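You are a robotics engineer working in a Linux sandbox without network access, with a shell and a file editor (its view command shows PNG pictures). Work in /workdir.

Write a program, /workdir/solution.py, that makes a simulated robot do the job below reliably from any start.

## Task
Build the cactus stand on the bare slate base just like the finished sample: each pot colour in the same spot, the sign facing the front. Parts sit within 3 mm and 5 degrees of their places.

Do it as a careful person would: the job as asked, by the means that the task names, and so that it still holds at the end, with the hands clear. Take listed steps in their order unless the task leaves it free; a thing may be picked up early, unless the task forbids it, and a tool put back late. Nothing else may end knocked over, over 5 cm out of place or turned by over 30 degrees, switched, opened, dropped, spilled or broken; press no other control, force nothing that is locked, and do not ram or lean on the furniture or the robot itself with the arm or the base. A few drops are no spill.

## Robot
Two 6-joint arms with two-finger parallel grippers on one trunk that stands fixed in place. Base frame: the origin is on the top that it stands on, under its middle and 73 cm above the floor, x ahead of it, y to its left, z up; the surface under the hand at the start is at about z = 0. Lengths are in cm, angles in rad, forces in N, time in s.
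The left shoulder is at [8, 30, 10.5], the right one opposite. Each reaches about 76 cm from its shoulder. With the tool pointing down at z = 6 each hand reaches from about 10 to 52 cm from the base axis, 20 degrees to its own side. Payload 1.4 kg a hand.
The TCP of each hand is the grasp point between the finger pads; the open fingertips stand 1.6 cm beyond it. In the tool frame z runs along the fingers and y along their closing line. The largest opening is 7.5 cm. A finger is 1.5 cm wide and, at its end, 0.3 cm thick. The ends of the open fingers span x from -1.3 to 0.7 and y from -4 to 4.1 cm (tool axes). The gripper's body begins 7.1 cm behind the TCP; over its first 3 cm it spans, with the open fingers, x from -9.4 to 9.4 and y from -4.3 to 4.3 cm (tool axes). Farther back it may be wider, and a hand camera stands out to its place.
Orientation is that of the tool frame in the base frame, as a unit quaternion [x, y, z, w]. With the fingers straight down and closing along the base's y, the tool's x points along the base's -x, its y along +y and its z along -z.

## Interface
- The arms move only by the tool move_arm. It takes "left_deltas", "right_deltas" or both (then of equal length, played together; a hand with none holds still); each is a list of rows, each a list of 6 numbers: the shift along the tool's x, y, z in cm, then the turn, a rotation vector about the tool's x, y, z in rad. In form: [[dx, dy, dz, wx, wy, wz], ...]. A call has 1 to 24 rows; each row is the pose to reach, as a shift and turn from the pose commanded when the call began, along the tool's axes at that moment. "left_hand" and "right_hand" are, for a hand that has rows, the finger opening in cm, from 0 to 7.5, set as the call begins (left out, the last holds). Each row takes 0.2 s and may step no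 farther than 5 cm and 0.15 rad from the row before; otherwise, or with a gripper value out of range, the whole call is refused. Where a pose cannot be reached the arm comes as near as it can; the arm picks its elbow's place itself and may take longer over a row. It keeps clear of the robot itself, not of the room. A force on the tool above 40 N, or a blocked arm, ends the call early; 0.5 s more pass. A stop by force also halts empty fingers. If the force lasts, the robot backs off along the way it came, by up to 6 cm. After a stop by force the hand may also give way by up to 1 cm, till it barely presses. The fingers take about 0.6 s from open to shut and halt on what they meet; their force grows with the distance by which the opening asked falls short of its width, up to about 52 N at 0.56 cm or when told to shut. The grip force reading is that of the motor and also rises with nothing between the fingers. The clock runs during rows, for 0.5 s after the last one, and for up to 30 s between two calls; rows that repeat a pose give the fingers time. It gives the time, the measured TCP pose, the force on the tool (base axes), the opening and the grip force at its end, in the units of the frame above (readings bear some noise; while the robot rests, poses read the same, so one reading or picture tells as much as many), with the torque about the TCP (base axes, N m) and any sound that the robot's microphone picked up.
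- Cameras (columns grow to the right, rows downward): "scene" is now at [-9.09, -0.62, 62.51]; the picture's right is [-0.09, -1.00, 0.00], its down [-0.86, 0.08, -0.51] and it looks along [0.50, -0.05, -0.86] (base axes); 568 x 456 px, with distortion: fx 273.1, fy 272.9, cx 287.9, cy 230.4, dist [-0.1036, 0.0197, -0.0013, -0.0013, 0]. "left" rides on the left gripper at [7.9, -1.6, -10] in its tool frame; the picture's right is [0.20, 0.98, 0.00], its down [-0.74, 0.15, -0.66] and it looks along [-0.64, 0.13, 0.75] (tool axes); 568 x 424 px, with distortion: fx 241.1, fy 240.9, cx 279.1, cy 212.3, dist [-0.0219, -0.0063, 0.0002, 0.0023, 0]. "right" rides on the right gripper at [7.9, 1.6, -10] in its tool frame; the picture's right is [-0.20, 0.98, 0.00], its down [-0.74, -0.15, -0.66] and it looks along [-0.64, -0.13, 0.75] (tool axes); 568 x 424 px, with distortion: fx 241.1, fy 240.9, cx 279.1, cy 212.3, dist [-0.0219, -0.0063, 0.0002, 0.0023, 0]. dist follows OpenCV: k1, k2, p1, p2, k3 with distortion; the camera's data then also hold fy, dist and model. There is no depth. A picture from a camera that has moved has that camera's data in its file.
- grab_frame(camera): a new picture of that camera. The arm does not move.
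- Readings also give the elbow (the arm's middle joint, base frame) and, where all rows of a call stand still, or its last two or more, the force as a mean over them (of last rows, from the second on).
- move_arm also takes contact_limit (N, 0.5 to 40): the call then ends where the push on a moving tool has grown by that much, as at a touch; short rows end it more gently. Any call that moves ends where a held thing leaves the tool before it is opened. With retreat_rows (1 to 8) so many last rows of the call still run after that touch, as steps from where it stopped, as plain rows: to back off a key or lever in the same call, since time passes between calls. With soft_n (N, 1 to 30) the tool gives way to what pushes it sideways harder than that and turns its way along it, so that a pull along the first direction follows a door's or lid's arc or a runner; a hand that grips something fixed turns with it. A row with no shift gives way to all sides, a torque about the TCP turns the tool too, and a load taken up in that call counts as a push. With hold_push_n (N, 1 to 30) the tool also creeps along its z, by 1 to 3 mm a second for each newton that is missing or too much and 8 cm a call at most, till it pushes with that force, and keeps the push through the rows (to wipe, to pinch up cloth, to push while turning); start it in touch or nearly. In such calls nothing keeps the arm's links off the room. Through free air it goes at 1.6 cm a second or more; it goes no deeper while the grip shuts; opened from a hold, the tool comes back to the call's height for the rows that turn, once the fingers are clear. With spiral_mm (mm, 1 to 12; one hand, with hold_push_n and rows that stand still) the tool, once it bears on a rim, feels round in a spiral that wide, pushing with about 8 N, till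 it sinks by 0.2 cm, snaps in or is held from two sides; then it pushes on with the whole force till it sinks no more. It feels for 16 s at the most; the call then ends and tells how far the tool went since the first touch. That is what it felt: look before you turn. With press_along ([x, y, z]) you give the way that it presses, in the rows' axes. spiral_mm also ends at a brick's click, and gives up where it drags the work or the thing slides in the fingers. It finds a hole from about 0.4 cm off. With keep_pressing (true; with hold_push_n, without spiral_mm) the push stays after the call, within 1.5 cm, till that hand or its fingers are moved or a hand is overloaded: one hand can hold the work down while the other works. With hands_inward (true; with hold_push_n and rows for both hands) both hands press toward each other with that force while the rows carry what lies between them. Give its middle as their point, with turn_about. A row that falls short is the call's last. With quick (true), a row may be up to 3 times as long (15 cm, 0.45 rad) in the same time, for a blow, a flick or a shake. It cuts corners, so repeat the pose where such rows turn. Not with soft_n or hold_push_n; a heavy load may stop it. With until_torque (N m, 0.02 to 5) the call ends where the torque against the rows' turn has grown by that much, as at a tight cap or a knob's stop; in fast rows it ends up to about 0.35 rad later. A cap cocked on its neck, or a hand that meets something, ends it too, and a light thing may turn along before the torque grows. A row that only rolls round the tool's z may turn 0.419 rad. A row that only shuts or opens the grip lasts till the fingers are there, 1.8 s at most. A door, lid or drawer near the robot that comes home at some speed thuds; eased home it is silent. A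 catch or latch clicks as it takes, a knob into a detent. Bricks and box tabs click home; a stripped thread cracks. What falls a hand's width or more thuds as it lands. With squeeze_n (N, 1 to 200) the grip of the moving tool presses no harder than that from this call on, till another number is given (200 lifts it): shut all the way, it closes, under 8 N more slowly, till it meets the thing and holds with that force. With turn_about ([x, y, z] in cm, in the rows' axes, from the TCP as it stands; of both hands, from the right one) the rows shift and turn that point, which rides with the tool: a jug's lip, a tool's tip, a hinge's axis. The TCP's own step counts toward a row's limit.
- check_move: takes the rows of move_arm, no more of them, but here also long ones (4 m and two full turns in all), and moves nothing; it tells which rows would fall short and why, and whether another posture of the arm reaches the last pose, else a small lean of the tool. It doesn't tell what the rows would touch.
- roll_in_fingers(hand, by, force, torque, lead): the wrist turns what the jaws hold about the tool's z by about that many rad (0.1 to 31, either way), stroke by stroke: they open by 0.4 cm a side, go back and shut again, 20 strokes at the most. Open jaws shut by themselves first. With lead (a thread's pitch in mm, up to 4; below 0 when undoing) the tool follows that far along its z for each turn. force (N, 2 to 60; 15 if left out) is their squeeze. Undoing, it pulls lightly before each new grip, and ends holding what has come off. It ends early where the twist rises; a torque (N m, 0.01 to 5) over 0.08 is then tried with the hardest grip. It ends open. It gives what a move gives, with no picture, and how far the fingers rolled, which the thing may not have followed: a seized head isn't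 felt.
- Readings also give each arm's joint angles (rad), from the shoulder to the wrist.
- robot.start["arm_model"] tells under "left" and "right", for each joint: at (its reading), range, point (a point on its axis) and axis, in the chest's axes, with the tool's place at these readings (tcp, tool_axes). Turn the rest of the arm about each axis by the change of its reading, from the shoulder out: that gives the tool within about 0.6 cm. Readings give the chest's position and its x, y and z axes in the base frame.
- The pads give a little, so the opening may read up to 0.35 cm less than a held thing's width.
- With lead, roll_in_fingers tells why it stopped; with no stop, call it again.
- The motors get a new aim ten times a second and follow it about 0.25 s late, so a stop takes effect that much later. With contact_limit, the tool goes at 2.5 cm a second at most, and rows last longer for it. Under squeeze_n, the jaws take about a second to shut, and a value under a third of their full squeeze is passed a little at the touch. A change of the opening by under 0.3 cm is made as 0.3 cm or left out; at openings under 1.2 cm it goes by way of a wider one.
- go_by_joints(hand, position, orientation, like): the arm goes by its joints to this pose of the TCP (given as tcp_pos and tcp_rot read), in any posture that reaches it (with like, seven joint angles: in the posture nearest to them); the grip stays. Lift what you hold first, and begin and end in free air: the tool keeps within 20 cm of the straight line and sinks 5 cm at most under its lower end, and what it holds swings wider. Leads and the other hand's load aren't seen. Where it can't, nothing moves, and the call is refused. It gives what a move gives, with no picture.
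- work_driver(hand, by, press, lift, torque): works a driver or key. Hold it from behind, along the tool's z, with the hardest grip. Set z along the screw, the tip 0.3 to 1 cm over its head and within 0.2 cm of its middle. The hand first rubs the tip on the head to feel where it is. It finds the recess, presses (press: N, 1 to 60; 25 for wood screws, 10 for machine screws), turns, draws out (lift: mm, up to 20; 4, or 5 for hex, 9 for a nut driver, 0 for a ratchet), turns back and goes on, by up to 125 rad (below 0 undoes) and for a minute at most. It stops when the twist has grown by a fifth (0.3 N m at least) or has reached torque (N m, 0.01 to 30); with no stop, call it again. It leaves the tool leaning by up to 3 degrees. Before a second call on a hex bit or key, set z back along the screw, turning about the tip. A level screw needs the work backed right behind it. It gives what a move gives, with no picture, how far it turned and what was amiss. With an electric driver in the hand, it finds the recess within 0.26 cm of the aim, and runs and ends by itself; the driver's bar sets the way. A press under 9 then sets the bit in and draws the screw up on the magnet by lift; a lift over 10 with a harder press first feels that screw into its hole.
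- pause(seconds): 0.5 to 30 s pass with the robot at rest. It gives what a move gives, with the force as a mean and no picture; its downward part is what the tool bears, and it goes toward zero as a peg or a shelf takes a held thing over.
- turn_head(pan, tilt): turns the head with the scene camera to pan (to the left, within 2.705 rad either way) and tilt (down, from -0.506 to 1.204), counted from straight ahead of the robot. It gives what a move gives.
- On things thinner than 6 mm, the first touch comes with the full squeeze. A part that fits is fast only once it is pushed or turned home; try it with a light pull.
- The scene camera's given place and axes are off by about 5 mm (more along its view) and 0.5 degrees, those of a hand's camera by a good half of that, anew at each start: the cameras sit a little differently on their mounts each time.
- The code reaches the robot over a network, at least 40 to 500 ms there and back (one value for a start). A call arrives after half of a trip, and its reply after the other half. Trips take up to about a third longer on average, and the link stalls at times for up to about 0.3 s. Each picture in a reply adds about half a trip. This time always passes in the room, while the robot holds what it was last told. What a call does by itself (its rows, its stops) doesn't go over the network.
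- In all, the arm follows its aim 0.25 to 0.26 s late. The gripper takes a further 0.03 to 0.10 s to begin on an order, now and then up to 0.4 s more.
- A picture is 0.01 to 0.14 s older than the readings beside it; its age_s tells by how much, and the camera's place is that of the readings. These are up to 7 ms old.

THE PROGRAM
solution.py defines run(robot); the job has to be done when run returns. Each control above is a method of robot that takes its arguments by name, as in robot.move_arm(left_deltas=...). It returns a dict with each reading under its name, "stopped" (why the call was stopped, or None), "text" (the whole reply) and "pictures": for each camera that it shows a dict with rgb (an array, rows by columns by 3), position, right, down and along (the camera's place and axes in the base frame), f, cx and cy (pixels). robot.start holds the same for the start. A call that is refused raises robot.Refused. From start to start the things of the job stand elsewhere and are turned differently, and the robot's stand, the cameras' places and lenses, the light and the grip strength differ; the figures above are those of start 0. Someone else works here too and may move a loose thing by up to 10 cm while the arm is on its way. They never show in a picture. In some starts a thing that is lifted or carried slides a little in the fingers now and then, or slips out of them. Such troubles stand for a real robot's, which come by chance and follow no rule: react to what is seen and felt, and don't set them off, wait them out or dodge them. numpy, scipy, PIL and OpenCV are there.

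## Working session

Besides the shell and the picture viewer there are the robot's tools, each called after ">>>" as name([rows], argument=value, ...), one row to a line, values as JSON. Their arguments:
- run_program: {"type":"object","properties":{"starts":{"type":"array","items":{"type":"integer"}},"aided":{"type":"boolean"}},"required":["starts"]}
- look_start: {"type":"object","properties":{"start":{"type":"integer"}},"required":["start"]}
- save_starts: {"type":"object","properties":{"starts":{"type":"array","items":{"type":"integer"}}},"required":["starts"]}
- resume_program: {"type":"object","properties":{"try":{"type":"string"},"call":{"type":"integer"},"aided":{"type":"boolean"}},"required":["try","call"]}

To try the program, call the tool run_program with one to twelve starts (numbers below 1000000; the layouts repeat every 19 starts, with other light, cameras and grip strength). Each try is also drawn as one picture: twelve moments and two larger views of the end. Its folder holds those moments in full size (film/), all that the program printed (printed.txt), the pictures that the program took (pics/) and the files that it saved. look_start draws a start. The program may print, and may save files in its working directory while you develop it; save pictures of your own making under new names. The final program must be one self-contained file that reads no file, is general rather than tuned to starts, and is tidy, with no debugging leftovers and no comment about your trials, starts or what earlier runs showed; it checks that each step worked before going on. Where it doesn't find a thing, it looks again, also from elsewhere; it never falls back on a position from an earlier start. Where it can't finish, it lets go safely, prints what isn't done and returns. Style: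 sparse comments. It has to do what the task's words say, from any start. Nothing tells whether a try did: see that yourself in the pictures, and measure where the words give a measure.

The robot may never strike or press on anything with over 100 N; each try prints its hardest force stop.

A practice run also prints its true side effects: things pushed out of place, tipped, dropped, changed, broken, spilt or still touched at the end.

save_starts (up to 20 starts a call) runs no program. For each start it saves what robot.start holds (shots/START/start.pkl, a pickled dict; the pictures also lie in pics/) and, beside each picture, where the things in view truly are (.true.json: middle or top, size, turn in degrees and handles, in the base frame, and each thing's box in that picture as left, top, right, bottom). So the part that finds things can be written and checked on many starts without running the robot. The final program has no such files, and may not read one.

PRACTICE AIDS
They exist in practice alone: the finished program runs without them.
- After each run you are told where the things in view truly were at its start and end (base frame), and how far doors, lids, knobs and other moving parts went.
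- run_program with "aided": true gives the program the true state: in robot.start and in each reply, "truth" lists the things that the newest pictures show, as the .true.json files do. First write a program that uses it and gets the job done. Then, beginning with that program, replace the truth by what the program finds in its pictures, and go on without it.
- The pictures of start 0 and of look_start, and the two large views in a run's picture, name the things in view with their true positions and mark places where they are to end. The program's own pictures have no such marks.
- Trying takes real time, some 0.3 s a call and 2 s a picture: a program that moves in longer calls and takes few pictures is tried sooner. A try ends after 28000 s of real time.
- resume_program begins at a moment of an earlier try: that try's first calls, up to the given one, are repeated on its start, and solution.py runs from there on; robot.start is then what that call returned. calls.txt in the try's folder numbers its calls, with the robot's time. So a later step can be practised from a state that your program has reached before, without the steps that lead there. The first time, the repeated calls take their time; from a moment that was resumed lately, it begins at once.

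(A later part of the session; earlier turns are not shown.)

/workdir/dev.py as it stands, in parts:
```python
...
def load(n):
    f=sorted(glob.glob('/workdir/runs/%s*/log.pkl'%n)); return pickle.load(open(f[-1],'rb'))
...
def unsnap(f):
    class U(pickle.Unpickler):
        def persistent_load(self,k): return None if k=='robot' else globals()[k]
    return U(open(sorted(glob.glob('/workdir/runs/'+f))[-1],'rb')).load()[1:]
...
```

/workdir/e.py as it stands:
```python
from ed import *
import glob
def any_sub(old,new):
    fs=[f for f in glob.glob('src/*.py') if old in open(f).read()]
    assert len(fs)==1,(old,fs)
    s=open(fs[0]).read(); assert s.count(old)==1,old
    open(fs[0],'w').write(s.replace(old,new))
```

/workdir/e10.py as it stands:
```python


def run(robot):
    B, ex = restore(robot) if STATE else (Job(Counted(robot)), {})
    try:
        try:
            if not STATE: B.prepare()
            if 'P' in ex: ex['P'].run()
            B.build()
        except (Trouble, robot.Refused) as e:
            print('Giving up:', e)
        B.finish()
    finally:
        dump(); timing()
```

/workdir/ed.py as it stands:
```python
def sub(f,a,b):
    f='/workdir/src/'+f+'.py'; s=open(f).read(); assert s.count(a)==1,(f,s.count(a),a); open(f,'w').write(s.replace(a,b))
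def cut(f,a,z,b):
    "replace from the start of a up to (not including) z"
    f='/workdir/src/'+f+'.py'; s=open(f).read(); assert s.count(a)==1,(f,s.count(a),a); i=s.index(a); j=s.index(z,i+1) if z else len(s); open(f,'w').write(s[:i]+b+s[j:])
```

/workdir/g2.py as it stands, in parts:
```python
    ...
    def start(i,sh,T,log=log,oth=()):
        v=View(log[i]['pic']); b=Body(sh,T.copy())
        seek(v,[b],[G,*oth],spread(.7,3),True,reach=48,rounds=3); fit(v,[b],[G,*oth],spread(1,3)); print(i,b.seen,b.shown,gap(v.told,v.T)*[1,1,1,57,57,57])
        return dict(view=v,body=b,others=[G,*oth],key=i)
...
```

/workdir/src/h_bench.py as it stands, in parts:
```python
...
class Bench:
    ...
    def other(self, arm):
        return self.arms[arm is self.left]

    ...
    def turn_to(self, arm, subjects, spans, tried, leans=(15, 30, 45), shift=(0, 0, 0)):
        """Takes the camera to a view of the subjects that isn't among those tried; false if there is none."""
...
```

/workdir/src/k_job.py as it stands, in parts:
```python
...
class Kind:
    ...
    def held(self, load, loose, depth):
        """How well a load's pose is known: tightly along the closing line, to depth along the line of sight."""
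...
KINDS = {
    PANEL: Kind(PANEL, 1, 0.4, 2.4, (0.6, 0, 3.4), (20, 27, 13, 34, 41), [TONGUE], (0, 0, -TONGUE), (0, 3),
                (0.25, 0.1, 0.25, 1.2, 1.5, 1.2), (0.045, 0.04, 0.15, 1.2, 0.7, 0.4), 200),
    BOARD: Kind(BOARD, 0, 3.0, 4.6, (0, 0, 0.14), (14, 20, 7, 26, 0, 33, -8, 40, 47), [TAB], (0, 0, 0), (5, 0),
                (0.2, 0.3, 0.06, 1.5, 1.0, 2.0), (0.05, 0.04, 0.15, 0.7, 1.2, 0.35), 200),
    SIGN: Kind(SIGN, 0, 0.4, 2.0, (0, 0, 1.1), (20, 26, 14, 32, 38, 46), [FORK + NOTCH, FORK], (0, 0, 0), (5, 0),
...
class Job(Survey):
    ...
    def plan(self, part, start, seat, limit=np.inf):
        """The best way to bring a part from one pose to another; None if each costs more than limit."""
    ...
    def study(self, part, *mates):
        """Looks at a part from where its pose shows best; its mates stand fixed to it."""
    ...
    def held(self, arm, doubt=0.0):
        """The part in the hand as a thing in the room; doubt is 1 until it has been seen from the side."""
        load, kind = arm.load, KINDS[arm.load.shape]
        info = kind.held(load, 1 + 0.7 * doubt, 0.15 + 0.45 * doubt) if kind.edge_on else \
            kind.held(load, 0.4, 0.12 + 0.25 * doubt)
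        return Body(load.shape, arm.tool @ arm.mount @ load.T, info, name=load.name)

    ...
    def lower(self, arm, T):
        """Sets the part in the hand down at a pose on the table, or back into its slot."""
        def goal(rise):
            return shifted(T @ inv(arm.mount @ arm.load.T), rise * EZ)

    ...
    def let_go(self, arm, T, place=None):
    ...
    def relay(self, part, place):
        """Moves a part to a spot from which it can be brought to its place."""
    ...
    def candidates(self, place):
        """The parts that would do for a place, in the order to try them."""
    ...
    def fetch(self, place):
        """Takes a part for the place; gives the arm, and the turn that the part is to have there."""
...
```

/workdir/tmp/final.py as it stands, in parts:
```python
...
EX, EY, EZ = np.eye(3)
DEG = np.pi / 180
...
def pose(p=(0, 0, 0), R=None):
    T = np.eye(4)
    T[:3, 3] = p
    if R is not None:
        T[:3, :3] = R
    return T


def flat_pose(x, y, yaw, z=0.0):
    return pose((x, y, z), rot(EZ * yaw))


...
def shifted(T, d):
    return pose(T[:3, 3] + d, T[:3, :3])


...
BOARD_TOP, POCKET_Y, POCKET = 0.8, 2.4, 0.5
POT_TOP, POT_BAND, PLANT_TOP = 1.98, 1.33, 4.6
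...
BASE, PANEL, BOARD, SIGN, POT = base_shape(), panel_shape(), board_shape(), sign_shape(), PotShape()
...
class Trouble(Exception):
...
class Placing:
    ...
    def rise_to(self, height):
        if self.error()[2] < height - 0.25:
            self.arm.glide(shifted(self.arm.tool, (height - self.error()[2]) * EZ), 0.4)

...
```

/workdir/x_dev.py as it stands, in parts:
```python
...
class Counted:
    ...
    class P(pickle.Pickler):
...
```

```bash
cd /workdir && cat t57.py t58.py; cat chk.py; cat mk.py fin.py
```

```text
from dev import *
rows=[]
for d in sorted(glob.glob('runs/03[78]*')+glob.glob('runs/04*')):
    if not os.path.exists(d+'/log.pkl'): continue
    L=pickle.load(open(d+'/log.pkl','rb')); cur=None
    for i,r in enumerate(L):
        t=r['tag']
        if t.startswith('plan') or t.startswith('relay') or t.startswith('TROUBLE'):
            cur=None
            if t.startswith("plan ('pot'"): cur=dict(run=d[5:8]+'_'+d[-3:],i=i,place=t[13:t.index(')')],arm=r['arm'][0],lean=r['kw']['lean'],aside=[],al=0,taps=[],press=[],load=[],ok=None); rows.append(cur)
        if cur is None: continue
        if t=='aside': cur['aside'].append((r['kw']['score'],r['kw']['n'],np.array(r['kw']['d']),cur['al']))
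        if t=='aligned': cur['al']+=1
        if t=='tap': cur['taps'].append(r['kw']['e'][2])
        if t=='press': cur['press'].append(r['kw']['e'])
        if t=='load': cur['load'].append((r['kw']['score'],np.array(r['kw']['d'])))
        if t.startswith('placed pot') and cur['ok'] is None: cur['ok']=r['kw']['ok']
rows=[r for r in rows if r['al']]; pickle.dump(rows,open('tmp/pots.pkl','wb'))
print(len(rows),'attempts',np.bincount([r['al'] for r in rows]),'taps in 1-attempt',np.bincount([len(r['taps']) for r in rows if r['al']==1]))
import collections
C=collections.defaultdict(list)
for r in rows: C[r['place'],r['arm']].append(r)
for k,R in sorted(C.items()):
    H=[r for r in R if r['aside']]
    print(k,len(R),'multi',sum(r['al']>1 for r in R),'helped',len(H),'n first',np.percentile([r['aside'][0][1] for r in H],[0,10,50]) if H else '', 'n last',np.percentile([[a for a in r['aside'] if a[3]==0][-1][1] for r in H],[0,10,50]) if H else '','leans',collections.Counter(int(round(r['lean'])) for r in R).most_common(6))
D=np.array([r['aside'][0][2] for r in rows if r['aside'] and r['aside'][0][0]>.55]); print('first correction x',np.percentile(D[:,0],[1,10,50,90,99]),'z',np.percentile(D[:,2],[1,10,50,90,99]))
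for r in rows:
    if r['al']>1 or not r['aside']: print(r['run'],r['i'],r['place'],r['arm'],round(r['lean']),'tries',r['al'],'ok',r['ok'],'aside',[(round(a[0],2),a[1],round(a[2][0],2)) for a in r['aside'][:5]].__repr__().replace('np.float64',''),'taps',np.round(r['taps'][:6],2),'pitch',round(sum(l[1][4] for l in r['load']),1))
from dev import *
from multiprocessing import Pool
def work(f):
    job,ex=unsnap(f[5:]); P=ex['P']; arm=P.arm
    if arm.load.shape is not POT: return None
    H=job.other(arm); H.motor=REST.copy(); out=[]; q0=arm.motor.copy()
    shift=P.goal(POCKET+0.1)[:3,3]-arm.tool[:3,3]
    for s in (0*shift,shift):
        arm.motor=q0; part=job.held(arm,1); part.T=shifted(part.T,s)
        V=job.vantages(H,[part,job.base],(19,24,30,36),(15,30,45),s)
        if not V: out+=[0]*6; continue
        view=copy.copy(H.lens); view.T=H.tool_at(V[0])@H.mount; fingers=Body(gripper_shape(H.side,7.5),inv(H.mount),rides=True)
        for q in (q0,arm.solve(P.goal(POCKET+0.25),q0)[0]):
            arm.motor=q; b=job.held(arm,1); e=outline(view,b,[fingers,arm.as_body(),b,*job.things.values()],0.1)
            J=edge_slopes(view,b,e)[0]; w=np.minimum(e['size']/3,1.5); C=np.linalg.inv(J.T@(J*w[:,None])+b.info)
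            out+=[len(J),(e['P'][:,2]<1.2).sum(),np.sqrt(C[0,0]+C[1,1])]
    return f,P.place,arm.name,np.array(out)
F=[f for d in sorted(glob.glob('runs/041*')) for f in sorted(glob.glob(d+'/snap_*_hover.pkl'))[5:11]]
R=[r for r in Pool(2).map(work,F) if r]
for pl in POT_PLACES:
    A=np.array([r[3] for r in R if r[1]==pl]); print(pl,len(A),'\n',np.percentile(A,[0,50,100],axis=0).round(2))
import sys,numpy as np
# line: start bx by turn  then x y pairs: panelL panelR  low mid top  red pink yellow blue black white  sign
N=[(.6,5.8),(.6,-5.8),(-3.33,0),(-.13,0),(3.07,0),(-.13,-2.4),(3.07,2.4),(-3.33,-2.4),(-3.33,2.4),(3.07,-2.4),(-.13,2.4),(5.4,0)]
for l in sys.stdin:
    v=list(map(float,l.split()))
    if not v: continue
    P=np.array(v[4:]).reshape(-1,2); n=np.array(N[-len(P):])
    def off(a):
        a=np.radians(a+90); return np.linalg.norm((P-v[1:3])@np.array([[np.cos(a),-np.sin(a)],[np.sin(a),np.cos(a)]])-n,axis=1)
    print(int(v[0]),off(v[3]).round(2))
import sys,glob,base64,zlib
parts=[open(f).read() for f in sorted(glob.glob('/workdir/src/[a-z]_*.py'))]
state=None
for a in sys.argv[1:]:
    if a.endswith('.pkl'): state=base64.b64encode(zlib.compress(open(a,'rb').read())).decode()
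    else: parts.append(open(a).read())
if len(sys.argv)>1: parts.append('\nSTATE = %r\n'%state)
open('/workdir/solution.py','w').write(''.join(parts))
import py_compile; py_compile.compile('/workdir/solution.py',doraise=True)
import glob,re,sys,py_compile
s=''.join(open(f).read() for f in sorted(glob.glob('/workdir/src/[a-z]_*.py')))+open('/workdir/z_run.py').read()
s=re.sub(r'\n\n#DEBUG>.*?#<DEBUG\n','',s,flags=re.S)
s=''.join(l for l in s.splitlines(True) if '#DEBUG' not in l)
s=re.sub(r'\n\n\n(?=    )','\n\n',s)
out=sys.argv[1] if len(sys.argv)>1 else '/workdir/solution.py'
open(out,'w').write(s); py_compile.compile(out,doraise=True)
```

```bash
cd /workdir && grep -l "relay" runs/*/log.txt; grep -h "relay" runs/*/log.txt | head -20; grep "plan ('pot'" runs/03[5-9]*/log.txt runs/04*/log.txt | awk '{for(i=1;i<=NF;i++) if($i ~ /^lean=/){split($i,a,"="); if(a[2]+0>30 || a[2]+0<13) print}}' | cut -c1-150; cat p1.py
```

```text
runs/028_start103/log.txt
runs/028_start106/log.txt
runs/028_start109/log.txt
runs/028_start95/log.txt
runs/032_start112/log.txt
runs/032_start125/log.txt
runs/037_start133/log.txt
runs/037_start144/log.txt
runs/037_start147/log.txt
runs/037_start150/log.txt
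runs/038_start152/log.txt
runs/038_start163/log.txt
runs/038_start169/log.txt
runs/040_start182/log.txt
runs/041_start185/log.txt
runs/041_start188/log.txt
184 relay pot 10 r cost=6.22 opening=3. z=[0.14,0.,-0.99] to=[33.,-21.]
194 relay pot 6 r cost=6.01 opening=3.8 z=[-0.26,0.,-0.97] to=[33.,-24.]
201 relay pot 6 r cost=7.03 opening=3. z=[-0.47,0.,-0.88] to=[30.,-27.]
167 relay board 4 l cost=3.63 opening=4.6 z=[-0.,-0.14,-0.99] to=[18.,3.]
172 relay board 4 l cost=6.13 opening=4.6 z=[-0.,-0.14,-0.99] to=[18.,3.]
177 relay board 4 r cost=6.51 opening=4.6 z=[0.,0.54,-0.84] to=[18.,3.]
184 relay board 4 r cost=7.32 opening=4.6 z=[0.,0.64,-0.77] to=[18.,3.]
191 relay board 4 l cost=8.69 opening=4.6 z=[0.,0.24,-0.97] to=[30.,6.]
186 relay pot 12 r cost=8.08 opening=3.8 z=[-0.14,0.,-0.99] to=[33.,-9.]
188 relay pot 8 r cost=5.53 opening=3.8 z=[-0.28,0.,-0.96] to=[30.,-24.]
168 relay board 3 l cost=3.79 opening=4.6 z=[-0.,-0.14,-0.99] to=[18.,3.]
194 relay pot 6 r cost=5.6 opening=3.8 z=[-0.28,0.,-0.96] to=[33.,-24.]
199 relay pot 6 r cost=10.95 opening=3. z=[-0.28,0.,-0.96] to=[33.,-24.]
187 relay pot 7 r cost=6. opening=3. z=[-0.45,0.,-0.89] to=[30.,-27.]
280 relay pot 14 r cost=7.12 opening=3. z=[-0.14,0.,-0.99] to=[30.,-9.]
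154 relay board 3 l cost=3.89 opening=4.6 z=[-0.,-0.14,-0.99] to=[18.,3.]
159 relay board 3 l cost=7.12 opening=4.6 z=[-0.,-0.14,-0.99] to=[18.,3.]
164 relay board 3 l cost=10.04 opening=4.6 z=[-0.,-0.14,-0.99] to=[18.,3.]
169 relay board 3 r cost=11.67 opening=4.6 z=[0.,0.54,-0.84] to=[27.,6.]
174 relay board 3 l cost=12.36 opening=4.6 z=[0.,0.,-1.] to=[18.,3.]
runs/037_start135/log.txt:178 plan ('pot', 2, 1) pot 8 l cost=3.89 lean=47. turn=0.
runs/037_start136/log.txt:185 plan ('pot', 2, 1) pot 7 r cost=3.55 lean=0. turn=-15.
runs/037_start136/log.txt:191 plan ('pot', 2, 1) pot 12 l cost=3.74 lean=47. turn=0.
runs/037_start138/log.txt:198 plan ('pot', 2, 1) pot 6 r cost=2.98 lean=8. turn=-30.
runs/037_start141/log.txt:187 plan ('pot', 2, 1) pot 7 r cost=6.97 lean=8. turn=-30.
runs/037_start148/log.txt:178 plan ('pot', 2, 1) pot 11 l cost=3.6 lean=35. turn=0.
runs/037_start150/log.txt:387 plan ('pot', 1, -1) pot 7 l cost=3.85 lean=47. turn=-15.
runs/038_start138/log.txt:188 plan ('pot', 2, 1) pot 7 r cost=2.83 lean=8. turn=-15.
runs/038_start169/log.txt:290 plan ('pot', 1, -1) pot 7 l cost=3.88 lean=47. turn=-15.
runs/040_start179/log.txt:187 plan ('pot', 2, 1) pot 11 r cost=6.49 lean=8. turn=-15.
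runs/041_start188/log.txt:212 plan ('pot', 2, 1) pot 12 r cost=3.07 lean=8. turn=-15.
runs/041_start188/log.txt:308 plan ('pot', 1, -1) pot 11 l cost=3.86 lean=47. turn=-15.
runs/041_start188/log.txt:470 plan ('pot', 1, -1) pot 11 l cost=6.87 lean=47. turn=-15.
runs/041_start192/log.txt:205 plan ('pot', 2, 1) pot 7 l cost=3.95 lean=47. turn=0.
runs/041_start193/log.txt:192 plan ('pot', 2, 1) pot 8 r cost=3.59 lean=0. turn=-15.
exec(open('/workdir/dev.py').read())
import json
class R:
    def __init__(s,k):
        s.start=pickle.load(open(f'/workdir/shots/{k}/start.pkl','rb')); s.truth=json.load(open(f'/workdir/shots/{k}/pics/000_scene.true.json'))['things']
def world(k):
    B=Job(R(k)); ps=[]
    for t in B.robot.truth:
        if 'yaw' not in t: continue
        x,y,z=t['centre']; n=t['name']; T=flat_pose(x,y,(t['yaw']+90)*DEG)
        if 'bare slate' in n: B.add('base',BASE,T)
        elif 'side panel' in n: ps.append(T); B.add('panel',PANEL,shifted(T,1.35*EZ))
        elif 'shelf board' in n: B.add('board',BOARD,T)
        elif 'shop sign' in n: B.add('sign',SIGN,shifted(T,.3*EZ)); B.add('holder',HOLDER,T)
        elif 'potted' in n: B.add('pot',POT,T).tint=n
        elif 'sample' in n.lower() and t['size'][2]>10: B.add('sample',SAMPLE,T)
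    T=pose((ps[0][:3,3]+ps[1][:3,3])/2); B.add('rack',RACK,T); B.furniture+=[Body(NEIGHBOURS,T),Body(POSTER, nudge(T, [7.7, 13.8, 0, 0, 0.48, 0]))]
    if k==17: B.add('pot',POT,flat_pose(13.2,-37.8,0)).tint='pink'
    for A in B.arms: A.motor=REST.copy(); A.width=7.5
    return B
def test(B,p,P,seat):
    s=' %s %.1f/%d/%.1f'%(P.arm.name[0],P.cost,round(np.arctan2(P.grasp[:2,2]@-P.grasp[:2,0]/np.linalg.norm(P.grasp[:2,0]),-P.grasp[2,2])/DEG),P.opening); arm,g,at=P.arm,P.grasp,P.start
    try:
        op=P.opening; p.T=at; q1=B.stand_off(arm,at@g,7,op); q2=B.stand_off(arm,at@g,2.5,op); bodies=B.obstacles()+[B.other(arm).as_body()]
        if route(arm,REST,q1,bodies,7.5,None,1.8) is None: s+=' R1'
        if route(arm,q1,q2,bodies,op,None,.5) is None: s+=' R2'
        bodies.remove(p); K=KINDS[p.shape]
        q3=arm.solve(shifted(at@g,K.lift*EZ))[0]; q4=arm.solve(seat@flat_pose(0,0,P.turn,K.rims[0]+1.5)@g)[0]
        if route(arm,q3,q4,bodies,K.width,(p.shape,inv(g)),1.5) is None: s+=' R3'
    except Trouble: s+=' NOROOM'
    return s
if __name__=='__main__':
  for k in map(int,sys.argv[1:]):
    B=world(k); t=time.time(); out=[]
    B.workplace=Delaunay(np.vstack([apply(b.T,b.shape.corners)[:,:2] for b in B.things.values()]))
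    for place in PLACES:
        parts={'panel':lambda:[max(B.loose(PANEL),key=lambda b:b.T[1,3])],'board':lambda:B.candidates(place),'pot':lambda:B.loose(POT)[:1],'sign':lambda:B.loose(SIGN)}[place[0]]()
        if not parts: continue
        ok=[(B.plan(p,p.T,B.seat(place),7 if p.shape in (POT,BOARD) else 99),p) for p in parts]; ok=[o for o in ok if o[0]]
        if ok:
            P,p=ok[0]; s=place[0][:2]+str(p.T[:2,3].round())+test(B,p,P,B.seat(place))
            if P.cost>3 or 'R' in s: out.append(s)
        else:
            p=parts[0]; out.append(place[0][:2]+' relay '+str(p.T[:2,3].round()))
            B.take=lambda part,P: setattr(B,'P',P)
            B.lower=lambda arm,T: out.append(test(B,p,B.P,T@flat_pose(0,0,-B.P.turn))+str(T[:2,3]))
            try: B.relay(p,place)
            except Trouble as e: out.append(str(e))
        p.T=B.seat(place); B.built[place]=p
    print(k,round(time.time()-t),'|'.join(out),flush=True)
```

```bash
cd /workdir && grep -h " grip " runs/04*/log.txt | awk '{for(i=1;i<=NF;i++) if($i ~ /^w=/){split($i,a,"="); if(a[2]+0>1.5 && a[2]+0<2.5) print a[2]}}' | sort -n | uniq -c; nproc; free -g; df -h /workdir | tail -1; du -sh runs
```

```text
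     15 1.9
     17 1.91
     34 1.92
     21 1.93
      7 1.94
2
               total        used        free      shared  buff/cache   available
Mem:               3           0           3           0           0           3
Swap:              0           0           0
/dev/vda        252G   23G   59G  28% /
22G	runs
```

```bash
cd /workdir && cat > tmp/ed1.py <<'EOF'
from e import *
# A
any_sub('''            self.helped |= job.turn_to(job.other(arm), [job.held(arm, 1), job.base], (19, 24, 30, 36), self.tried)
''','''            part = job.held(arm, 1)
            shift = (self.goal(POCKET + 0.1) - arm.tool)[:3, 3] * (part.shape is POT)
            part.T = shifted(part.T, shift)
            self.helped |= job.turn_to(job.other(arm), [part, job.base], (19, 24, 30, 36), self.tried, shift=shift)
''')
# B
any_sub('''        if score > 0.55:
            arm.load.T = to_camera @ part.T
        return score > 0.55
''','''        if score < 0.55 or part.shape is POT and (part.edges["P"][:, 2] < POT_BAND - 0.1).sum() < 15:
            return False
        arm.load.T = to_camera @ part.T
        return True
''')
# C
any_sub('''        self.helped, self.doubt, self.tried = False, 1.0, []

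    def seat(self, rise=0.0):
        return self.job.seat(self.place) @ flat_pose(0, 0, self.turn, rise)
''','''        self.helped, self.doubt, self.tried, self.ahead = False, 1.0, [], 0.0

    def seat(self, rise=0.0):
        return self.job.seat(self.place) @ flat_pose(0, 0, self.turn, rise) @ pose(self.ahead * EX)
''')
any_sub('''        for attempt in range(12):
            self.rise_to(rims[0] + 0.35)
''','''        for attempt, ahead in enumerate(GROPE):
            self.rise_to(rims[0] + 0.35)
            self.ahead = ahead * (self.kind.shape is POT)
''')
any_sub('''class Placing:
''','''# The hand's own camera can't tell how far away a pot is, so a pot that doesn't go in is tried nearer and farther.
GROPE = 0.17 * np.array([0, 0, 1, -1, 0, 2, -2, 1, 0, -1, 3, -3])


class Placing:
''')
any_sub('''        job.let_go(arm, self.seat(), self.place)
''','''        job.let_go(arm, self.seat() @ pose(-self.ahead * EX), self.place)
''')
# D
any_sub('''(0.06, 0.06, 0.12, 1.5, 1.5, 6), 20),''','''(0.06, 0.06, 0.12, 1.5, 1.5, 6), 38),''')
# F
any_sub('''                start = flat_pose(*start[:2, 3], np.arctan2(away[1], away[0]), start[2, 3])
''','''                start = flat_pose(*start[:2, 3], np.arctan2(away[1], away[0]), start[2, 3])
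                cost += 4 * (seat[2, 3] > 1 and -grasp[2, 2] < np.cos(38 * DEG))
''')
any_sub('''        """Moves a part to a spot from which it can be brought to its place."""''','''        """Moves a part to a spot from which it can be brought to its place; false if there is none."""''')
any_sub('''        if not plans or KINDS[part.shape].edge_on:
            raise Trouble(f"no way to take the {part.name}")
''','''        if not plans:
            return False
''')
any_sub('''        self.lower(plan.arm, T @ flat_pose(0, 0, plan.turn))
''','''        self.lower(plan.arm, T @ flat_pose(0, 0, plan.turn))
        return True
''')
any_sub('''        for attempt in range(7):
            parts = self.candidates(place)
''','''        limit = 7 if place[0] in ("pot", "board") else np.inf
        for attempt in range(7):
            parts = self.candidates(place)
''')
any_sub('''self.seat(place), 7 if part.shape in (POT, BOARD) else np.inf)''','''self.seat(place), limit)''')
any_sub('''                if attempt and parts[0].studied or attempt > 1:
                    self.relay(parts[0], place)
                else:
                    self.study(parts[0])
''','''                if limit == np.inf or attempt < 2 - parts[0].studied:
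                    self.study(parts[0])
                elif not self.relay(parts[0], place):
                    limit = np.inf
''')
EOF
python tmp/ed1.py && sed -n '/def fetch/,/no way to bring/p' src/k_job.py && cat src/i_survey.py | sed -n '/def pot_for/,/^$/p'; ls runs/041_start188/snap* | tr '\n' ' '
```

```text
    def fetch(self, place):
        """Takes a part for the place; gives the arm, and the turn that the part is to have there."""
        limit = 7 if place[0] in ("pot", "board") else np.inf
        for attempt in range(7):
            parts = self.candidates(place)
            if not parts:
                raise Trouble(f"no {place[0]} can be found")
            try:
                if KINDS[parts[0].shape].edge_on and not parts[0].studied:
                    self.study(parts[0])
                for part in parts:
                    plan = self.plan(part, part.T, self.seat(place), limit)
                    if plan:
                        note(f"plan {place} {part.name}", plan.arm, cost=plan.cost, lean=np.arccos(-plan.grasp[2, 2]) / DEG, turn=plan.turn / DEG)  #DEBUG
                        self.take(part, plan)
                        return plan.arm, plan.turn
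                if limit == np.inf or attempt < 2 - parts[0].studied:
                    self.study(parts[0])
                elif not self.relay(parts[0], place):
                    limit = np.inf
            except Blocked:
                note("BLOCKED")  #DEBUG
                if any(arm.load for arm in self.arms):
                    raise
                self.failed.append(self.attempt)
        raise Trouble(f"no way to bring a {place[0]}")
    def pot_for(self, place):
        """The loose pot that matches the sample's pot in that place."""
        self.inspect_pots()
        places, pots = self.due("pot"), self.loose(POT)
        rows, columns = linear_sum_assignment(cdist([self.wanted[p] for p in places], [b.tint for b in pots]) ** 2)
        return pots[columns[list(rows).index(places.index(place))]]
runs/041_start188/snap_1004_trouble.pkl runs/041_start188/snap_102_panel_1.pkl runs/041_start188/snap_1156_trouble.pkl runs/041_start188/snap_1247_trouble.pkl runs/041_start188/snap_128_hover.pkl runs/041_start188/snap_1312_trouble.pkl runs/041_start188/snap_156_panel_-1.pkl runs/041_start188/snap_177_hover.pkl runs/041_start188/snap_209_board_0.pkl runs/041_start188/snap_231_hover.pkl runs/041_start188/snap_265_board_1.pkl runs/041_start188/snap_293_hover.pkl runs/041_start188/snap_321_board_2.pkl runs/041_start188/snap_339_hover.pkl runs/041_start188/snap_359_pot_2_1.pkl runs/041_start188/snap_427_hover.pkl runs/041_start188/snap_447_pot_2_-1.pkl runs/041_start188/snap_471_hover.pkl runs/041_start188/snap_492_pot_1_1.pkl runs/041_start188/snap_517_hover.pkl runs/041_start188/snap_544_pot_1_-1.pkl runs/041_start188/snap_564_hover.pkl runs/041_start188/snap_738_trouble.pkl runs/041_start188/snap_766_trouble.pkl runs/041_start188/snap_840_trouble.pkl runs/041_start188/snap_863_trouble.pkl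 
```

```bash
cd /workdir && cat > t59.py <<'EOF'
from dev import *
from multiprocessing import Pool
def work(f):
    job,ex=unsnap(f[5:]); a=f[:-4].split('_'); place=('pot',int(a[-2]),int(a[-1])); out=[]
    for b in job.things.values():
        b.__dict__.setdefault('studied',False); b.__dict__.setdefault('missed',0)
    job.robot=type('R',(),dict(Refused=KeyError))
    job.inspect_pots=lambda:None
    def study(p,*m): p.studied=True
    job.study=study
    def take(p,P):
        job.p=p; out.append('%s %.1f/%d/%.1f t%d from %s'%(P.arm.name[0],P.cost,round(np.arccos(-P.grasp[2,2])/DEG),P.opening,P.turn/DEG,p.T[:2,3].round()))
    def lower(arm,T): job.p.T=T; job.p.studied=False; out.append('relay')
    job.take,job.lower=take,lower; t=time.time()
    try: job.fetch(place)
    except Trouble as e: out.append(str(e))
    return f[5:],out,round(time.time()-t)
F=[f for d in ('037_start135','037_start136','037_start141','037_start148','037_start150','038_start138','038_start169','040_start179','041_start188','041_start192','041_start193','041_start185','040_start182') for f in sorted(glob.glob('runs/'+d+'/snap_*_pot_*.pkl'))]
for f,out,t in Pool(2).imap(work,F):
    if len(out)>1 or float(out[0].split()[1].split('/')[0])>2.5: print(f,out,t,flush=True)
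EOF
timeout 570 python t59.py
```

```text
037_start135/snap_325_pot_2_1.pkl ['r 5.2/8/3.8 t-29 from [ 16. -27.]'] 10
037_start136/snap_298_pot_2_1.pkl ['r 3.6/0/3.8 t-14 from [ 16. -26.]'] 6
037_start141/snap_319_pot_2_1.pkl ['r 6.3/16/3.8 t20 from [ 12. -21.]', 'relay', 'r 0.3/24/3.8 t-14 from [ 33. -21.]'] 63
037_start148/snap_312_pot_2_1.pkl ['l 3.6/35/3.8 t0 from [ 13. -19.]'] 4
037_start150/snap_654_pot_1_-1.pkl ['l 7.0/35/3.0 t-29 from [ 16. -25.]'] 7
038_start169/snap_301_pot_2_1.pkl ['r 8.3/8/3.0 t40 from [ 13. -37.]', 'relay', 'r 1.1/24/3.8 t-14 from [ 18. -36.]'] 71
038_start169/snap_473_pot_1_-1.pkl ['l 6.6/35/3.0 t-29 from [ 16. -25.]'] 8
040_start179/snap_349_pot_2_1.pkl ['r 6.5/8/3.8 t-14 from [ 13. -20.]'] 9
041_start188/snap_359_pot_2_1.pkl ['r 9.0/16/3.0 t-40 from [ 13. -39.]', 'relay', 'r 2.4/24/3.8 t0 from [ 18. -33.]'] 82
041_start188/snap_544_pot_1_-1.pkl ['l 6.8/35/3.0 t-29 from [ 16. -27.]'] 8
041_start192/snap_360_pot_2_1.pkl ['r 4.8/8/3.8 t-29 from [ 16. -27.]'] 12
041_start193/snap_333_pot_2_1.pkl ['r 3.6/0/3.8 t-14 from [ 16. -26.]'] 7
041_start185/snap_328_pot_2_1.pkl ['r 7.6/27/3.0 t-40 from [ 15. -28.]', 'relay', 'r 0.2/24/3.8 t0 from [ 30. -27.]'] 76
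040_start182/snap_353_pot_2_1.pkl ['r 3.4/16/3.8 t0 from [ 16. -28.]', 'relay', 'r 0.2/24/3.8 t0 from [ 33. -24.]'] 48
```

```bash
cd /workdir && cat > tmp/ed2.py <<'EOF'
from e import *
any_sub('''        limit = 7 if place[0] in ("pot", "board") else np.inf
''','''        limit = {"pot": 4.5, "board": 7}.get(place[0], np.inf)
''')
any_sub('''        plans = [(self.plan(part, part.T, T), T) for T in itertools.islice(spots, 3)]
''','''        direct = part.shape is POT and self.plan(part, part.T, self.seat(place))
        limit = direct.cost - 1 if direct else np.inf
        plans = [(self.plan(part, part.T, T, limit), T) for T in itertools.islice(spots, 3)]
''')
any_sub('''to its place; false if there is none."""''','''to its place; false if that is no help."""''')
EOF
python tmp/ed2.py && timeout 578 python t59.py
```

```text
037_start135/snap_325_pot_2_1.pkl ['r 2.8/16/3.8 t0 from [ 16. -27.]', 'relay', 'r 0.1/24/3.8 t0 from [ 33. -24.]'] 51
037_start136/snap_298_pot_2_1.pkl ['r 3.6/0/3.8 t-14 from [ 16. -26.]'] 7
037_start141/snap_319_pot_2_1.pkl ['r 7.1/8/3.0 t-14 from [ 12. -21.]'] 69
037_start148/snap_312_pot_2_1.pkl ['l 3.6/35/3.8 t0 from [ 13. -19.]'] 4
037_start150/snap_654_pot_1_-1.pkl ['r 3.0/0/3.8 t0 from [ 16. -25.]', 'relay', 'r 0.1/24/3.8 t0 from [ 33. -33.]'] 38
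038_start169/snap_301_pot_2_1.pkl ['r 8.2/8/3.0 t-29 from [ 13. -37.]'] 81
038_start169/snap_473_pot_1_-1.pkl ['l 2.5/29/3.8 t0 from [ 16. -25.]', 'relay', 'r 0.4/24/3.8 t0 from [ 18. -18.]'] 35
040_start179/snap_349_pot_2_1.pkl ['r 5.4/16/3.8 t20 from [ 13. -20.]', 'relay', 'r 0.2/24/3.8 t0 from [ 33. -21.]'] 58
041_start188/snap_359_pot_2_1.pkl ['r 9.8/16/3.0 t-29 from [ 13. -39.]'] 89
041_start188/snap_544_pot_1_-1.pkl ['l 3.7/29/3.8 t-59 from [ 16. -27.]', 'relay', 'r 1.3/24/3.8 t0 from [ 18. -27.]'] 41
041_start192/snap_360_pot_2_1.pkl ['r 3.1/16/3.8 t-20 from [ 16. -27.]', 'relay', 'r 0.1/24/3.8 t0 from [ 33. -27.]'] 50
041_start193/snap_333_pot_2_1.pkl ['r 3.6/0/3.8 t-14 from [ 16. -26.]'] 7
041_start185/snap_328_pot_2_1.pkl ['r 8.3/27/3.0 t-29 from [ 15. -28.]'] 91
040_start182/snap_353_pot_2_1.pkl ['r 3.4/16/3.8 t0 from [ 16. -28.]', 'relay', 'r 0.2/24/3.8 t0 from [ 33. -24.]'] 54
```

```bash
cd /workdir && python - <<'EOF'
from e import *
any_sub('''direct = part.shape is POT and self.plan(part, part.T, self.seat(place))''','''direct = self.plan(part, part.T, self.seat(place), 7)''')
EOF
python fin.py tmp/final.py && python lint.py; cp -r src src_042 && python mk.py x_dev.py e10.py; rm -rf runs/02[5-9]_* runs/03[0-6]_*
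```

```text
attrs never read []
unused local points {'eye'}
2146 lines
```

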